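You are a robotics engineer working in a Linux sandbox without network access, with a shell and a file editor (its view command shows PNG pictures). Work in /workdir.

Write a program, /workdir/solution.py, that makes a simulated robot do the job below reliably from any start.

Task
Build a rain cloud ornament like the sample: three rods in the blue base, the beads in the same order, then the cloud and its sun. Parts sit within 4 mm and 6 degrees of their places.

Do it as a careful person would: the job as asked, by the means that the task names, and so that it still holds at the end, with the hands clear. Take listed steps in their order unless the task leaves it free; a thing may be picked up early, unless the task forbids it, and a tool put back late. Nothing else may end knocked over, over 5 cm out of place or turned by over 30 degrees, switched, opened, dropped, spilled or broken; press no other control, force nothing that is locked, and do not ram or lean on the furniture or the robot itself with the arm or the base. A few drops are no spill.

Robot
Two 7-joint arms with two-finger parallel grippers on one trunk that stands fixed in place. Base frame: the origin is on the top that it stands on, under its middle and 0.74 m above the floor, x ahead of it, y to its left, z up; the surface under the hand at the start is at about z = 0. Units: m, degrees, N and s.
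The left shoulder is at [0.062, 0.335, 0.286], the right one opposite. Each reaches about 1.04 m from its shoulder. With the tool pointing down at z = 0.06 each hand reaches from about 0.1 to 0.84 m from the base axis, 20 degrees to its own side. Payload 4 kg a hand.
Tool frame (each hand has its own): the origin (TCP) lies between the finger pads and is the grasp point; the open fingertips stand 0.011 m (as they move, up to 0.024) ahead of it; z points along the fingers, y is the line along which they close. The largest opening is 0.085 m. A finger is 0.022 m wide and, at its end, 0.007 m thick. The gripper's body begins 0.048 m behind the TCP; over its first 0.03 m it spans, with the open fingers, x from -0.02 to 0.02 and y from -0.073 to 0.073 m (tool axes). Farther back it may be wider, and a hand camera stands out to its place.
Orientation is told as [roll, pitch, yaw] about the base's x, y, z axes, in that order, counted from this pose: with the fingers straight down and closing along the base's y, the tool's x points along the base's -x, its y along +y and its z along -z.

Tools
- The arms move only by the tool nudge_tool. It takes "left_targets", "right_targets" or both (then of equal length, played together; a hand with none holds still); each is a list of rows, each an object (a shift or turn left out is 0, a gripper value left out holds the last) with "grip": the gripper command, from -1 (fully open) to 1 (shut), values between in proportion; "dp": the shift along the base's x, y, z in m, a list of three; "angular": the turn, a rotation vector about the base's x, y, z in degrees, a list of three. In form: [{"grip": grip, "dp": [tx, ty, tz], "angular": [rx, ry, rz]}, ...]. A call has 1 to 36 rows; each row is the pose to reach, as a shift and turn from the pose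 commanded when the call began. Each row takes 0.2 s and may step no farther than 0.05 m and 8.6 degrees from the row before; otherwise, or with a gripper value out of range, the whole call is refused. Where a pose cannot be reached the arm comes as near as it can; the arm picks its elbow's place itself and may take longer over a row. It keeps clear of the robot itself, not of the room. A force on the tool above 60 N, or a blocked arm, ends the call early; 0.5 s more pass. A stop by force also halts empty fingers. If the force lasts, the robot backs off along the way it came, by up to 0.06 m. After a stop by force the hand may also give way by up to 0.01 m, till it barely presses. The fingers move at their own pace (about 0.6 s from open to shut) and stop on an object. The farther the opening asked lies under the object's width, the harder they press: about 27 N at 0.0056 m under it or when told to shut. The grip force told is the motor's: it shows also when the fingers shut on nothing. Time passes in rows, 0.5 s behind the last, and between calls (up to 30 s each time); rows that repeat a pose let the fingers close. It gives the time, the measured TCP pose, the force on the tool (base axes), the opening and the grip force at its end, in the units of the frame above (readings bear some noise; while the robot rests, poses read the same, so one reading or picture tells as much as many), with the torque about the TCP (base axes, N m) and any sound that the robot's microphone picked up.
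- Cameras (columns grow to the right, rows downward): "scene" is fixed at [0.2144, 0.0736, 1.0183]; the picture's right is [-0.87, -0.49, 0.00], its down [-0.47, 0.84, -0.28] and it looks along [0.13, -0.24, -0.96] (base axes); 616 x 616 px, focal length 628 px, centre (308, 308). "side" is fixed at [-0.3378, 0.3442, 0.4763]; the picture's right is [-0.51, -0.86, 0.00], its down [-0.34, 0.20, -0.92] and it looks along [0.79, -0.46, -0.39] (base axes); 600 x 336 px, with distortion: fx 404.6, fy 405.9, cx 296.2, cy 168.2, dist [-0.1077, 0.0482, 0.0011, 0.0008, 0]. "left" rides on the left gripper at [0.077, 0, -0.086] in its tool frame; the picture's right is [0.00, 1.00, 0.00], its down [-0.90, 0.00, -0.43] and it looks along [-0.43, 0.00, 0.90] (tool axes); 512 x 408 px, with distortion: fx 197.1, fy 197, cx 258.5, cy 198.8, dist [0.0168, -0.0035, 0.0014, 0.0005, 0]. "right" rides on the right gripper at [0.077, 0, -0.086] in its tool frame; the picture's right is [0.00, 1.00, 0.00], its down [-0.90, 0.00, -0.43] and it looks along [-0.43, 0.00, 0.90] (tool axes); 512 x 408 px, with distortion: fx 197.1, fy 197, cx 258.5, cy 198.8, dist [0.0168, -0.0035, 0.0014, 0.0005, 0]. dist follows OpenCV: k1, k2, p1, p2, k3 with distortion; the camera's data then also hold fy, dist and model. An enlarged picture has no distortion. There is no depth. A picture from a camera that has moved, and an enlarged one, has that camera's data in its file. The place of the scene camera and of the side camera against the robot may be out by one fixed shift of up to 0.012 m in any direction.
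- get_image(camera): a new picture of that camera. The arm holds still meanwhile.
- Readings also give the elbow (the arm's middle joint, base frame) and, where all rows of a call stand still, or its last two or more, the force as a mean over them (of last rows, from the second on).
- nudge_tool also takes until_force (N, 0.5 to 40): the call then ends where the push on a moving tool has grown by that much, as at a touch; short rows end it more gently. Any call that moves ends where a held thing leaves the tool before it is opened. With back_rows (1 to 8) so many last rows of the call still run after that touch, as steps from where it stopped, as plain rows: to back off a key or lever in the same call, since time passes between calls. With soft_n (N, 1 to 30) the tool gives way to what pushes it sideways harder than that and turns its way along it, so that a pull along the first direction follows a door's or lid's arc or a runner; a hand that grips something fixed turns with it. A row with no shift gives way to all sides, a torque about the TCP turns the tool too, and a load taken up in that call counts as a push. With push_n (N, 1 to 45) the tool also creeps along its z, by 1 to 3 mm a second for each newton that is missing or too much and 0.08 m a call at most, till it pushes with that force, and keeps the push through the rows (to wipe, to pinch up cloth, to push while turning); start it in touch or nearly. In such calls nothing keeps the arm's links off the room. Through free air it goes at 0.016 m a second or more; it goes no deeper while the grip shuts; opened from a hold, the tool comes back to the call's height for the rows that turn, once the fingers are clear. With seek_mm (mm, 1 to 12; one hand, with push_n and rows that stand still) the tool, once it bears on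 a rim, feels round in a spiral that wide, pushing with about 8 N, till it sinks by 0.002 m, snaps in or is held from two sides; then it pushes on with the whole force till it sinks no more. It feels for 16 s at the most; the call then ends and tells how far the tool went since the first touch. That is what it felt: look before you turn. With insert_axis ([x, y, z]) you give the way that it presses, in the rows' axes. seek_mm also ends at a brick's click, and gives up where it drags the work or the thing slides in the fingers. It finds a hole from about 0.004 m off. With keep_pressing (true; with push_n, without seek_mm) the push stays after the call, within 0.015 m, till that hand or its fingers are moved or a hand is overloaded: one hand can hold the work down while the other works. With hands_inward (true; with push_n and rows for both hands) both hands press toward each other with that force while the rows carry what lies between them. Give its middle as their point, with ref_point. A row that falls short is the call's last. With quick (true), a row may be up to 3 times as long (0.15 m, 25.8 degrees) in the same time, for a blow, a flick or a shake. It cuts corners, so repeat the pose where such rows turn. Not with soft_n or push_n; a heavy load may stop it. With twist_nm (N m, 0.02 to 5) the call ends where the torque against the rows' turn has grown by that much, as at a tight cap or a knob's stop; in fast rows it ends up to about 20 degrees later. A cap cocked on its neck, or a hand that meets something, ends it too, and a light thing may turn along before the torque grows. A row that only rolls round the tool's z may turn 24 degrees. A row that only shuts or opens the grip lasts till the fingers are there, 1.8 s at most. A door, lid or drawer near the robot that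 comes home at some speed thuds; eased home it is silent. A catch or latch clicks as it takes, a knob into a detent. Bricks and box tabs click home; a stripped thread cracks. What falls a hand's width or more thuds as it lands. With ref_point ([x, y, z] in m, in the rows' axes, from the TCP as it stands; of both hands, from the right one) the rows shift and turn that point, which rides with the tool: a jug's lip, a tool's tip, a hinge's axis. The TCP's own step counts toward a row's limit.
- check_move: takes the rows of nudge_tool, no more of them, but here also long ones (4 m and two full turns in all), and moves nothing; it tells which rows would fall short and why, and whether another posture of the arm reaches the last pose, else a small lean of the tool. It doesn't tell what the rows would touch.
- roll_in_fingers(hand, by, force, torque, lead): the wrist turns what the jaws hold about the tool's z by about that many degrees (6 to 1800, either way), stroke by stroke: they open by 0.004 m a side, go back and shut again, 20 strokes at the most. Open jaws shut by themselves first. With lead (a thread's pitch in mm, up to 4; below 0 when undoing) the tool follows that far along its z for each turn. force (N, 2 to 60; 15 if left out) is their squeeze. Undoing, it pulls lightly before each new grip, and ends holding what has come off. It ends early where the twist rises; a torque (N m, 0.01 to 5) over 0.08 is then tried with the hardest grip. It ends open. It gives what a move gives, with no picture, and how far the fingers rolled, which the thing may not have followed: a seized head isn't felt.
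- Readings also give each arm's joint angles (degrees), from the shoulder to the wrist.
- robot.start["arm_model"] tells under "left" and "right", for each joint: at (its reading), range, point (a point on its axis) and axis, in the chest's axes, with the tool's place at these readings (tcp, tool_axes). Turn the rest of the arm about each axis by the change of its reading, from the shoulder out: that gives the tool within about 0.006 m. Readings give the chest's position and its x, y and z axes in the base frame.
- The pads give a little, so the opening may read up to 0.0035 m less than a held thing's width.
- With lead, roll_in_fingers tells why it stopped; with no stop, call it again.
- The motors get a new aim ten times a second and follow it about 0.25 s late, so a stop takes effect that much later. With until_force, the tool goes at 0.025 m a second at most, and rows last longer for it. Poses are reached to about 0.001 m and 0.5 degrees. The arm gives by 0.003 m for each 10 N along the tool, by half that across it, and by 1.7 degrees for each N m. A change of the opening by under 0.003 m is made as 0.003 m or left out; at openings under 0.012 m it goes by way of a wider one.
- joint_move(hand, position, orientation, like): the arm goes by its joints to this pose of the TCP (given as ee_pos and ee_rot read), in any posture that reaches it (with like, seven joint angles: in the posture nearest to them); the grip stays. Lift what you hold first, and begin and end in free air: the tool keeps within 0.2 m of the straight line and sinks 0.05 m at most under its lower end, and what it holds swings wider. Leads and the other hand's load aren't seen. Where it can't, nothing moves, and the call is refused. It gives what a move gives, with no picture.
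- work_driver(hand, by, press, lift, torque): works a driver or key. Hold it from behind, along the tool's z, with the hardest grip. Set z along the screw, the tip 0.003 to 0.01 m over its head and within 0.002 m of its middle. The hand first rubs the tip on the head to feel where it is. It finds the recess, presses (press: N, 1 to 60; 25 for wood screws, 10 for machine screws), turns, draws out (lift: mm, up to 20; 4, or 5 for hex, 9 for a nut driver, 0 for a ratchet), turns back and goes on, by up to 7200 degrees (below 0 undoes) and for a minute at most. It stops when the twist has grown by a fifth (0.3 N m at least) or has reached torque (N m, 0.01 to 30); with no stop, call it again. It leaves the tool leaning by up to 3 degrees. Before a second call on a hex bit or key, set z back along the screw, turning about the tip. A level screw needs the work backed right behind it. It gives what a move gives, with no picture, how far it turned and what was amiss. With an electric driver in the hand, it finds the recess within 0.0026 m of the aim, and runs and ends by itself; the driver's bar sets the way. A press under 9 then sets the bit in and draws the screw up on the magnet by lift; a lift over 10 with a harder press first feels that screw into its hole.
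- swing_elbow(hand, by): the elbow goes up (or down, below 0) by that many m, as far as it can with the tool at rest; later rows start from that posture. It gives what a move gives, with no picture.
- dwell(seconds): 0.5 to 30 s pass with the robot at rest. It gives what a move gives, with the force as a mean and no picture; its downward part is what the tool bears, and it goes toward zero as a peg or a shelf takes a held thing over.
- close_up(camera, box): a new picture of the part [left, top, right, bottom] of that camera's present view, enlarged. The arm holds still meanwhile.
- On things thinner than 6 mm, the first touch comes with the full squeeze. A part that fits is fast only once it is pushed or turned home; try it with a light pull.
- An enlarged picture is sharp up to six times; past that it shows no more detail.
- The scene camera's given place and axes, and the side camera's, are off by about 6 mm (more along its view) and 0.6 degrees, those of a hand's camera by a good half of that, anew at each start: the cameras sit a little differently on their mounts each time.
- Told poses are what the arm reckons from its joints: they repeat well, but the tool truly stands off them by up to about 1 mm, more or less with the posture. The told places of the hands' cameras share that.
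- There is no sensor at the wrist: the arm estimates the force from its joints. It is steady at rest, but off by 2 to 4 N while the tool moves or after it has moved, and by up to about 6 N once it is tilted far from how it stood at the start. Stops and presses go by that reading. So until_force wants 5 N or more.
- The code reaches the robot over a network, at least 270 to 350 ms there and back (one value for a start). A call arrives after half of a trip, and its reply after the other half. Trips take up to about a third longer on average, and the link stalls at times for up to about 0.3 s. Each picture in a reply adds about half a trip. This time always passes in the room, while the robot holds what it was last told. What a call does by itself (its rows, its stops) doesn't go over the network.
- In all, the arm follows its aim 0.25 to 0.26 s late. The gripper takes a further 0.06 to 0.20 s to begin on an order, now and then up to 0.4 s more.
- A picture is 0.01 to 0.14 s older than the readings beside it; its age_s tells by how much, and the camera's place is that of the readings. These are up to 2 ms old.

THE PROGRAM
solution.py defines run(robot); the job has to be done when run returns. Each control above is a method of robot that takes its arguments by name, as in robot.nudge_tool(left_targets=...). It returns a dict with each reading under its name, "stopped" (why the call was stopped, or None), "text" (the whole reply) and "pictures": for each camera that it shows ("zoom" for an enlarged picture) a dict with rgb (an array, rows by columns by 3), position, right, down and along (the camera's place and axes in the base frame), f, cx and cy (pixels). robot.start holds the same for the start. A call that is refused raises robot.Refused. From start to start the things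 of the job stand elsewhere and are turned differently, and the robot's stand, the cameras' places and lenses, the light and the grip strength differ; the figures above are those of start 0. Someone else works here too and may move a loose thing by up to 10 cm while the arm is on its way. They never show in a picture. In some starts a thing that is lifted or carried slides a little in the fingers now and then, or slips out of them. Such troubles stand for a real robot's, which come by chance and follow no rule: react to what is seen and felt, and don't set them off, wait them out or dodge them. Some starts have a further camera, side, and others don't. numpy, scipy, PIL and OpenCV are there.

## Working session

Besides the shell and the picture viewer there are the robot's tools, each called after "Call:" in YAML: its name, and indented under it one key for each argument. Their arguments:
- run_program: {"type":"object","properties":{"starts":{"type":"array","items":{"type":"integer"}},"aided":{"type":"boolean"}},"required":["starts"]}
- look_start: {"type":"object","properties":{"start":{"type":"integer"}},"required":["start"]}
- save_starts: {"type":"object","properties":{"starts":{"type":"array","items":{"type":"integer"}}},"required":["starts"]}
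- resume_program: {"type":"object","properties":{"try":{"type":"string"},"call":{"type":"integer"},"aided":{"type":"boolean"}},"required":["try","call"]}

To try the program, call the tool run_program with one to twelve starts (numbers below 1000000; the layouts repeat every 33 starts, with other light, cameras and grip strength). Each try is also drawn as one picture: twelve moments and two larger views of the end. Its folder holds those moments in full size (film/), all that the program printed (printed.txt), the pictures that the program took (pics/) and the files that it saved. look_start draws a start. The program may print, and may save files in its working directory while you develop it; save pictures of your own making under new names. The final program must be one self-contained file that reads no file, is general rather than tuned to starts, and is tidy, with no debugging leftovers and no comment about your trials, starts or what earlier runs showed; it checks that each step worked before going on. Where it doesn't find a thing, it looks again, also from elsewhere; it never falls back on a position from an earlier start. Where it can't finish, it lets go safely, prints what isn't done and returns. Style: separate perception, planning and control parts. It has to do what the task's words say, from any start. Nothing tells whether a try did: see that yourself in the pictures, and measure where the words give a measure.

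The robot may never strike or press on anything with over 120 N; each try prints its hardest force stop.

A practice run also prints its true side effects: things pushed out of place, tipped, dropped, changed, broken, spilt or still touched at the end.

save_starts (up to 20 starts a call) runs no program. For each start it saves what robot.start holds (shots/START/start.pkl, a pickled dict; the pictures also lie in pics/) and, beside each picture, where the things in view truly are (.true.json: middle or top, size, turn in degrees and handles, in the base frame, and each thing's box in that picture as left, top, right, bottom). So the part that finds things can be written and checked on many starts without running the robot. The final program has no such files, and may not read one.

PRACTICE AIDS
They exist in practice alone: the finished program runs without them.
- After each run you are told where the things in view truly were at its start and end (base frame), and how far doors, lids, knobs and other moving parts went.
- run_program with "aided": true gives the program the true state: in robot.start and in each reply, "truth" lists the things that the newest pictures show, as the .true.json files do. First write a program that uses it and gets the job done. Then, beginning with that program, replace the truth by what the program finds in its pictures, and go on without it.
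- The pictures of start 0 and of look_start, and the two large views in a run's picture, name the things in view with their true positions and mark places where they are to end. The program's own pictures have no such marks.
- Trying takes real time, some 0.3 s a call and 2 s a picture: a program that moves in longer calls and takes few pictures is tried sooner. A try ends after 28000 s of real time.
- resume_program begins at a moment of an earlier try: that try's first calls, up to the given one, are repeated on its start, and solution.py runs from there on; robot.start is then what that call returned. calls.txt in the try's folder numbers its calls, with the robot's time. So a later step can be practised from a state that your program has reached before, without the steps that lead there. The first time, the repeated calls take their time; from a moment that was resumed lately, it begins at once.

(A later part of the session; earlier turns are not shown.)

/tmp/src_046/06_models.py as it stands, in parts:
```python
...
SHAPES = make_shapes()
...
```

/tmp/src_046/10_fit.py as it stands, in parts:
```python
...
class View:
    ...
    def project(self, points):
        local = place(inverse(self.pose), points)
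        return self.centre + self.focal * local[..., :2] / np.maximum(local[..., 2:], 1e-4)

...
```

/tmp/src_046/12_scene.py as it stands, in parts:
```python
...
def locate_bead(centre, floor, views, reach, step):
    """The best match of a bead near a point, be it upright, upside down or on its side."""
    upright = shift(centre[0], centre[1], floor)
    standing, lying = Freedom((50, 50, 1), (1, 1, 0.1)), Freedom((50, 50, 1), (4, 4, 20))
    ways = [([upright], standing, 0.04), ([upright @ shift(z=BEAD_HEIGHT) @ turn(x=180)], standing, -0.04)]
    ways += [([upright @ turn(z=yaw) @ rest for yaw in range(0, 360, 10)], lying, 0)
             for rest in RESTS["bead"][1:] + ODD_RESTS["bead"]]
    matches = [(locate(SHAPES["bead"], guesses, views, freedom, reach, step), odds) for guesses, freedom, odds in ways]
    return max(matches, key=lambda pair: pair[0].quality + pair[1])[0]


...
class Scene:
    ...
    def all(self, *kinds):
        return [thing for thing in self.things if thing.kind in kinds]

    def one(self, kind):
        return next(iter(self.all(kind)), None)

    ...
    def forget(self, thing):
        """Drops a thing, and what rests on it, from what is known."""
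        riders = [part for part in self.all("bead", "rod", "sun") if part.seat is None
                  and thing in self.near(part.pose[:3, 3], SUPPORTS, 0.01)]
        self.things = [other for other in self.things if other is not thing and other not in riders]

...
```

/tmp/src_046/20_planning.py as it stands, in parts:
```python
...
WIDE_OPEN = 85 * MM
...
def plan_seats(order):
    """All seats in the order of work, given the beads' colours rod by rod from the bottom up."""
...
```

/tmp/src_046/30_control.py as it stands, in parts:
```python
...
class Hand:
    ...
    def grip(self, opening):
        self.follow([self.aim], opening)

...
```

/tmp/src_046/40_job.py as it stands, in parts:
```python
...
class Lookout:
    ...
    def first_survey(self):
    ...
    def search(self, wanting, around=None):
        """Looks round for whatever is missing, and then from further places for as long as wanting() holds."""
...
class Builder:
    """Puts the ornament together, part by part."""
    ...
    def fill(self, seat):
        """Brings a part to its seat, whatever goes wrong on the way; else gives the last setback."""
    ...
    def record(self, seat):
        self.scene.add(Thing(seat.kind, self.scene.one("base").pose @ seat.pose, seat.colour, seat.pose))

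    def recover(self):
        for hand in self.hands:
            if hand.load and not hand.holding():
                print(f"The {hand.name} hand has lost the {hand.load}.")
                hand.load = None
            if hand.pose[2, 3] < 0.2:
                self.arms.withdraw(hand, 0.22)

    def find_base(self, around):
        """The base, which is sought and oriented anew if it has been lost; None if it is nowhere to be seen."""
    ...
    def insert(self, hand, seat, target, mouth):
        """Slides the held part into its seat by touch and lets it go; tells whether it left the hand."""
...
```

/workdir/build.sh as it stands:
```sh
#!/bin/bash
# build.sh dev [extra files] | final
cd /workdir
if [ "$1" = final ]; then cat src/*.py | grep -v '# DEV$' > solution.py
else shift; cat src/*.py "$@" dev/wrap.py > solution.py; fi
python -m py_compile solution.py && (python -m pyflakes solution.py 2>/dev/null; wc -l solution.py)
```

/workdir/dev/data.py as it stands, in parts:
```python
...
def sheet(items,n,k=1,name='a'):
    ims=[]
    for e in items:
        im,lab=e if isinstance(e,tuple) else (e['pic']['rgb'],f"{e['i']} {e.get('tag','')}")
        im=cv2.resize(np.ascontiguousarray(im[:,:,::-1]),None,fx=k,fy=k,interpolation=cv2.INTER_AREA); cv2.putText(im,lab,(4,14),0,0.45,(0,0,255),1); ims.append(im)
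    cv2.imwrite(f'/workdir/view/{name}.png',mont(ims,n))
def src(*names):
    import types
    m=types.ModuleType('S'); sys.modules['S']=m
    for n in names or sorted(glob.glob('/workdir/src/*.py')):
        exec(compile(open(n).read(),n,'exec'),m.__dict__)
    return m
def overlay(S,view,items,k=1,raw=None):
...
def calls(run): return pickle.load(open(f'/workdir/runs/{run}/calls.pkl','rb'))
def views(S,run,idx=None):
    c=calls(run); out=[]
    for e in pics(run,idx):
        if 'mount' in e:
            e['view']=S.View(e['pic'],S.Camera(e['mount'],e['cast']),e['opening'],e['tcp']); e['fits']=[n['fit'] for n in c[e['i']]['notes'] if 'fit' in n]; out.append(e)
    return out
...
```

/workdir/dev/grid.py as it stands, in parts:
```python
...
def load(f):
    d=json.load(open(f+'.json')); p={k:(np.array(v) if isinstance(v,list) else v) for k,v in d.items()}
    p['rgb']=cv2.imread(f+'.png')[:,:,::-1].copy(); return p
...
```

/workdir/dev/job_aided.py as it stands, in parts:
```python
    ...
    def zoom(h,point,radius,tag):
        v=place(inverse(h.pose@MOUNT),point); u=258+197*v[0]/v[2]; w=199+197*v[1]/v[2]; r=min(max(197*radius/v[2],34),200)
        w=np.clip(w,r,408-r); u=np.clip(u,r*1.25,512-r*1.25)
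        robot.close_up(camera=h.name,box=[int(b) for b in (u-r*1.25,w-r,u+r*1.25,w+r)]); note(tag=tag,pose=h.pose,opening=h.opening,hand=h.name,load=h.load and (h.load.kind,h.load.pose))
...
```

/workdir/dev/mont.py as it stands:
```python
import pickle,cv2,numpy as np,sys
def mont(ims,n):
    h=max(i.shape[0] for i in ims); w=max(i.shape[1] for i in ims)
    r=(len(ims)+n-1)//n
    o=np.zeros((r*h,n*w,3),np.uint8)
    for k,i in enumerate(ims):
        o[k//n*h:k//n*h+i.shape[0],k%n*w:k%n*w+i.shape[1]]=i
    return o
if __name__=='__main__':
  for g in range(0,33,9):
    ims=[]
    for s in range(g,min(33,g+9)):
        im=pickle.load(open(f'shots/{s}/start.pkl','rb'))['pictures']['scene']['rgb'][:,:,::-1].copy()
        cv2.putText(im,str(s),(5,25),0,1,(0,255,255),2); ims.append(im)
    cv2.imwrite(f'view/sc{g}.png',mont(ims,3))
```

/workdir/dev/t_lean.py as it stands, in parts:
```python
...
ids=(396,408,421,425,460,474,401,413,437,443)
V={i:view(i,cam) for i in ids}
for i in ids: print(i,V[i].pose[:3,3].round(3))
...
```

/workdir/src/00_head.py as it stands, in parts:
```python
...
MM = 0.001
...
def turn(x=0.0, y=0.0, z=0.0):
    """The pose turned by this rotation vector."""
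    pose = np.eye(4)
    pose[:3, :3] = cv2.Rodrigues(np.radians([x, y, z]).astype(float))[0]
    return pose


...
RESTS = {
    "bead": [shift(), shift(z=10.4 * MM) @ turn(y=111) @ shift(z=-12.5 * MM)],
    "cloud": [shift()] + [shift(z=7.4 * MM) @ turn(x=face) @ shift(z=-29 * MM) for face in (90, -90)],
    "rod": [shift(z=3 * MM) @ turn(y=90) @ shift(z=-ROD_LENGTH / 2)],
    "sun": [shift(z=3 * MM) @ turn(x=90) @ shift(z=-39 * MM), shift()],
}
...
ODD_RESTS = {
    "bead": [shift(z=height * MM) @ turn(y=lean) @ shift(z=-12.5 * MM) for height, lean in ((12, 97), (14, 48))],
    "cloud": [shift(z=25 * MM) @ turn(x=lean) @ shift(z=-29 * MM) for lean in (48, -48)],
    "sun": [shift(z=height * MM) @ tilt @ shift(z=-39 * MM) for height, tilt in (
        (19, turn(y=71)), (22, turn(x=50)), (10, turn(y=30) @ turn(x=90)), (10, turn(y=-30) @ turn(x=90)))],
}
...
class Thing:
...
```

```bash
cd /workdir && cat > dev/t_heel2.py <<'E'
import sys; sys.path.insert(0,'/workdir/dev')
from data import *
S=src(); MM=S.MM
rows=[r for r in pickle.load(open('/tmp/heel.pkl','rb')) if abs(r[3]-r[5])>10 and r[4]>0.5]
items=[]
for r in rows[:28]:
    e=views(S,r[0],[r[1]])[0]; v=e['view']
    c=v.project(S.Thing('bead',r[8]).middle); h=int(35*r[6]); k=max(1,int(round(140/h)))
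    im=overlay(S,v,[(S.SHAPES['bead'],r[8])],k,e['pic']['rgb'])
    im=cv2.getRectSubPix(im,(2*h*k,2*h*k),tuple(c*k)); items.append((cv2.resize(im,(240,240)),f"{r[0][9:]} {r[1]} {r[3]:.0f}>{r[5]:.0f} {r[2]:.2f}>{r[4]:.2f}"))
sheet(items,7,1)
E
python dev/t_heel2.py
```

```text
(no output)
```

View /workdir/view/a.png

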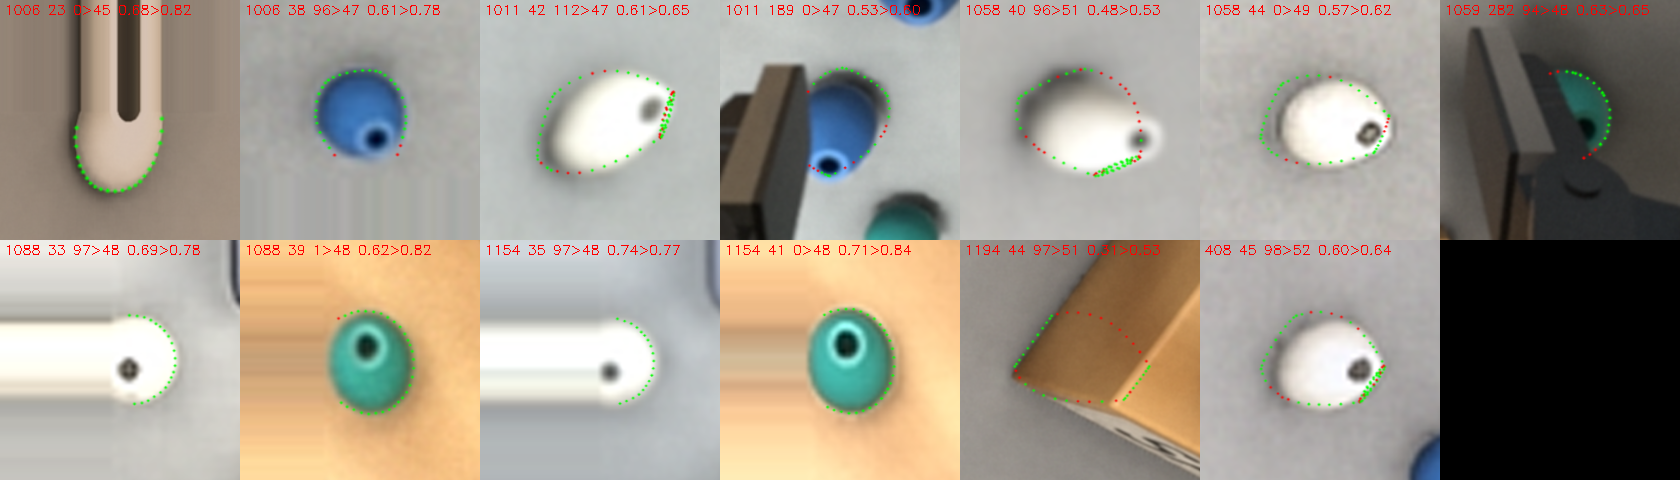

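```bash
cd /workdir && python - <<'E'
p='src/12_scene.py'; s=open(p).read()
old='''    ways += [([upright @ turn(z=yaw) @ rest for yaw in range(0, 360, 10)], lying, 0)
             for rest in RESTS["bead"][1:] + ODD_RESTS["bead"]]
'''
new='''    ways += [([upright @ turn(z=yaw) @ rest for yaw in range(0, 360, 10)], lying, odds)
             for rest, odds in zip(RESTS["bead"][1:] + ODD_RESTS["bead"], (0, 0, -0.15))]
'''
assert old in s; open(p,'w').write(s.replace(old,new))
E
sed -i 's/^V={i:view(i,cam) for i in ids}/S.calibrate(view(10,cam)); V={i:view(i,cam) for i in ids}/' dev/t_lean.py; python dev/t_lean.py | sed -n 14,24p; cut -c1-260 dev/resume.py; grep -n "def plan_seats" -A10 src/20_planning.py; python - <<'E'
import glob,os
L=[l.split() for l in open('/workdir/runs/058_start420/calls.txt')]
z=[l[0] for l in L if l[-1]=='close_up']
fs=sorted(int(os.path.basename(f)[:3]) for f in glob.glob('/workdir/runs/058_start420/pics/*zoom.png'))
print(len(z),len(fs),[(f,c) for f,c in zip(fs,z) if 335<f<400])
E
K=0.5 python dev/sheet.py runs/058_start420 a 7 348-390
```

```text
free 0.4587029315173905 47.66363457280359 [ 366.78 -177.8    13.77] [-0.65  0.35  0.67] lowest -0.8056919169470963
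396 0.8 lean 47 off [ 0.4 -0.1  0.4] axis off 1 0.2 s
408 0.72 lean 48 off [-3.8  2.1  4.1] axis off 1 0.3 s
421 0.77 lean 49 off [-0.1 -0.  -0.2] axis off 2 0.3 s
425 0.85 lean 47 off [-0.2 -0.  -0.3] axis off 0 0.3 s
460 0.81 lean 47 off [-0.2 -0.   0. ] axis off 1 0.2 s
474 0.73 lean 47 off [-5.5  2.5  2.6] axis off 1 0.3 s
401 0.8 lean 47 off [-0.1  0.2 -0.5] axis off 1 0.2 s
413 0.84 lean 48 off [-2.2  2.1  1. ] axis off 0 0.2 s
437 0.76 lean 50 off [-4.3  0.8  0.4] axis off 2 0.2 s
443 0.84 lean 47 off [ 0.2  0.4 -0.4] axis off 0 0.2 s
import sys,base64,os; sys.path.insert(0,'/workdir/dev')
from data import *
run,i=sys.argv[1],int(sys.argv[2]); c=calls(run); N=[n for x in c[:i+1] for n in x['notes']]
st=dict(things=[n for n in N if 'scene' in n][-1]['scene'],open=[n for n in N if 'open' in n][-1]['open'],cams={n['hand']:(n['mount'],n['cast']) for n in N if 'mount' in n})
open('/workdir/dev/job_resume.py','w').write(f'''

import base64 as _b, pickle as _p
_st = _p.loads(_b.b64decode({base64.b64encode(pickle.dumps(st))!r}))
def _build(self):
    self.scene.things = [Thing(*t) for t in _st['things']]; self.scene.open_points = _st['open']
    for h in self.hands: h.camera.mount, h.camera.cast = _st['cams'][h.name]
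    order = [['blue','white','teal'],['teal','blue','white'],['white','teal','blue']]
    self.front, self.oriented_base, self.lookout.surveyed, self.lookout.bead_colours = -1, self.scene.one('base'), True, Counter(sum(order, []))
    seats = plan_seats(order); todo = []
    for s in seats:
        t = next((t for t in self.scene.fitted() if t.kind == s.kind and np.allclose(t.seat, s.pose)), None)
        if t: t.seat = s.pose
        else: todo.append(s)
    spot = min(self.hands, key=lambda hand: hand.pose[2, 3]).pose[:3, 3] * (1, 1, 0)
    self.recover(); self.lookout.search(lambda: not self.scene.loose(todo[0].kind, todo[0].colour), spot)
    for s in todo[:{int(os.environ.get('SEATS',99))}]:
        trouble = self.fill(s)
        if trouble: return [f"{{s}} ({{trouble}})"]
    return []
Builder.build = _build
''')
os.system('/workdir/build.sh dev dev/job_resume.py')
498:def plan_seats(order):
499-    """All seats in the order of work, given the beads' colours rod by rod from the bottom up."""
500-    rods = (1, 0, 2)
501-    seats = [Seat("rod", "", shift(*HOLES[rod]) @ shift(z=-HOLE_DEPTH), HOLE_DEPTH) for rod in rods]
502-    seats += [Seat("bead", order[rod][level], bead_seat(rod, level), ROD_TOP - bead_seat(rod, level)[2, 3])
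503-              for rod in rods for level in range(3)]
504-    return seats + [Seat("cloud", "", CLOUD_SEAT, POCKET_DEPTH), Seat("sun", "", CLOUD_SEAT @ SUN_IN_CLOUD, SLOT_DEPTH)]
505-
506-
507-def free_spots(room, arms, count):
508-    """Poses on the table with the most room around them, well within reach of both arms."""
200 200 [(337, '296'), (339, '298'), (340, '299'), (348, '306'), (353, '311'), (356, '314'), (357, '315'), (359, '316'), (364, '321'), (365, '322'), (372, '329'), (375, '331'), (376, '332'), (383, '339'), (389, '344'), (390, '345'), (395, '350'), (396, '351'), (399, '354')]
```

View /workdir/view/a.png

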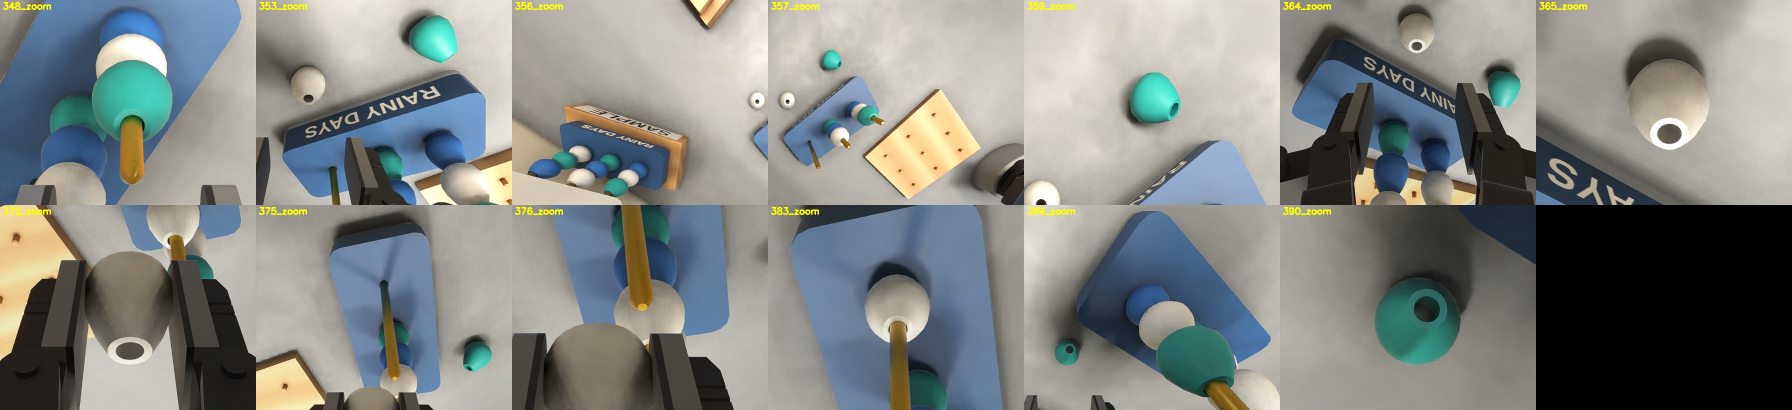

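```bash
cd /workdir && cat > dev/job_heel.py <<'E'


def _build(self):
    self.recover()
    for h in self.hands: h.grip(WIDE_OPEN)
    self.lookout.first_survey()
    order = [['blue','white','teal'],['teal','blue','white'],['white','teal','blue']]
    self.front, self.lookout.bead_colours = -1, Counter(sum(order, []))
    for t in self.scene.all('bead', 'rod'): self.scene.forget(t)
    seats = plan_seats(order)
    for s in seats[:3]: self.record(s)
    self.find_base(None)
    for t in self.scene.all('bead', 'rod'): self.scene.forget(t)
    for s in seats[:10]: self.record(s)
    self.lookout.search(self.lookout.missing, self.scene.one('base').middle)
    for s in seats[10:12]:
        trouble = self.fill(s)
        if trouble: return [f"{s} ({trouble})"]
    return []
Builder.build = _build
E
./build.sh dev dev/job_heel.py
```

```text
2441 solution.py
```

Call:
resume_program:
  try: "058_start420"
  call: 339

```text
start 420: the program ran to its end; ended at 695 s after 110 calls; force stops 0; side effects: none; picture: runs/059_start420/film.png
truly, at the start (base frame, m): ornament base middle [0.361, -0.087, 0.015], turned 39.0 degrees; raindrop bead middle [0.259, 0.075, 0.014], turned 142.0 degrees; raindrop bead middle [0.129, 0.116, 0.014], turned -31.0 degrees; raindrop bead middle [0.19, 0.177, 0.014], turned -30.0 degrees; raindrop bead middle [0.252, -0.223, 0.014], turned -97.0 degrees; raindrop bead middle [0.339, -0.242, 0.014], turned -9.0 degrees; raindrop bead middle [0.236, -0.016, 0.026], turned -176.0 degrees; raindrop bead middle [0.432, -0.124, 0.014], turned 130.0 degrees; raindrop bead middle [0.411, -0.238, 0.014], turned 147.0 degrees; raindrop bead middle [0.34, -0.329, 0.014], turned 131.0 degrees; brass rod middle [0.509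, -0.25, 0.076], turned -49.0 degrees; brass rod middle [0.538, -0.284, 0.076], turned -49.0 degrees; brass rod middle [0.568, -0.318, 0.076], turned -49.0 degrees; plywood cloud middle [0.612, -0.402, 0.029], turned -133.0 degrees; plywood sun middle [0.547, -0.362, 0.039], turned -49.0 degrees; sample ornament middle [0.661, -0.043, 0.121], turned -19.0 degrees
truly, at the end (base frame, m): ornament base middle [0.361, -0.087, 0.015], turned 39.0 degrees; raindrop bead middle [0.361, -0.087, 0.071], turned 105.0 degrees; raindrop bead middle [0.361, -0.087, 0.098], turned -73.0 degrees; raindrop bead middle [0.361, -0.087, 0.044], turned -51.0 degrees; raindrop bead middle [0.328, -0.114, 0.098], turned -132.0 degrees; raindrop bead middle [0.394, -0.061, 0.098], turned -43.0 degrees; raindrop bead middle [0.329, -0.113, 0.071], turned 93.0 degrees; raindrop bead middle [0.394, -0.06, 0.044], turned -168.0 degrees; raindrop bead middle [0.394, -0.06, 0.071], turned -28.0 degrees; raindrop bead middle [0.328, -0.114, 0.044], turned 168.0 degrees; brass rod middle [0.361, -0.087, 0.072], turned -5.0 degrees; brass rod middle [0.328, -0.114, 0.072], turned -6.0 degrees; brass rod middle [0.394, -0.061, 0.072], turned -7.0 degrees; plywood cloud middle [0.612, -0.402, 0.029], turned -133.0 degrees; plywood sun middle [0.547, -0.362, 0.039], turned -49.0 degrees; bead board middle [0.178, -0.035, 0.01], turned -40.0 degrees
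The ornament is built.
```

```bash
cd /workdir && grep -n -i -E "SETBACK|measure .*bead|held|seated|plan" runs/059_start420/notes.txt | cut -c1-170 | head -30; ./build.sh final; md5sum solution.py; cp solution.py /tmp/final_060.py; diff solution.py /tmp/final_046.py; grep -c -E "note\(|DEV|open\(.*'r|pickle" solution.py
```

```text
77:[64 t=611 cpu=24] PLAN teal bead left 2.6 slant 9 open 0.041 [ 367.  -178.4   13.6]
79:[69 t=622 cpu=24] measure teal bead 0.82 46 [-1.4 -0.4  0.3] z 5.4 lean 48
81:[76 t=638 cpu=25] held teal bead 0.78 40 [-0.9  0.   0.3] [ 0.1 -3.7  0.4] w 0.0232
85:[86 t=654 cpu=25] seated? teal bead 0.78 68 [-0.  -1.6 -0.5] [-0.1  0.  -0. ]
86:[86 t=654 cpu=25] PLAN blue bead left 2.1 slant 0 open 0.041 [ 259.5 -278.3   11.5]
87:[91 t=664 cpu=25] measure blue bead 0.9 72 [-1.   0.1  1.3] z 0.3 lean 1
89:[98 t=678 cpu=26] held blue bead 0.82 67 [-0.2 -0.  -0.3] [ 0.2  0.4 -0.5] w 0.0232
93:[108 t=691 cpu=26] seated? blue bead 0.79 63 [ 0.6  0.5 -1.7] [-0.8  0.4  0.1]
2364 solution.py
431c1edb83b3a4813aa438982d4180f0  solution.py
113c113
< # A bead may also stay on its belly or heel and a sun on its rim, and cloud and sun may lean on something.
---
> # A bead may also stay on its belly and a sun on its rim, and cloud and sun may lean on something.
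115c115
<     "bead": [shift(z=height * MM) @ turn(y=lean) @ shift(z=-12.5 * MM) for height, lean in ((12, 97), (14, 48))],
---
>     "bead": [shift(z=12 * MM) @ turn(y=97) @ shift(z=-12.5 * MM)],
640,641c640,641
<     ways += [([upright @ turn(z=yaw) @ rest for yaw in range(0, 360, 10)], lying, odds)
<              for rest, odds in zip(RESTS["bead"][1:] + ODD_RESTS["bead"], (0, 0, -0.15))]
---
>     ways += [([upright @ turn(z=yaw) @ rest for yaw in range(0, 360, 10)], lying, 0)
>              for rest in RESTS["bead"][1:] + ODD_RESTS["bead"]]
0
```

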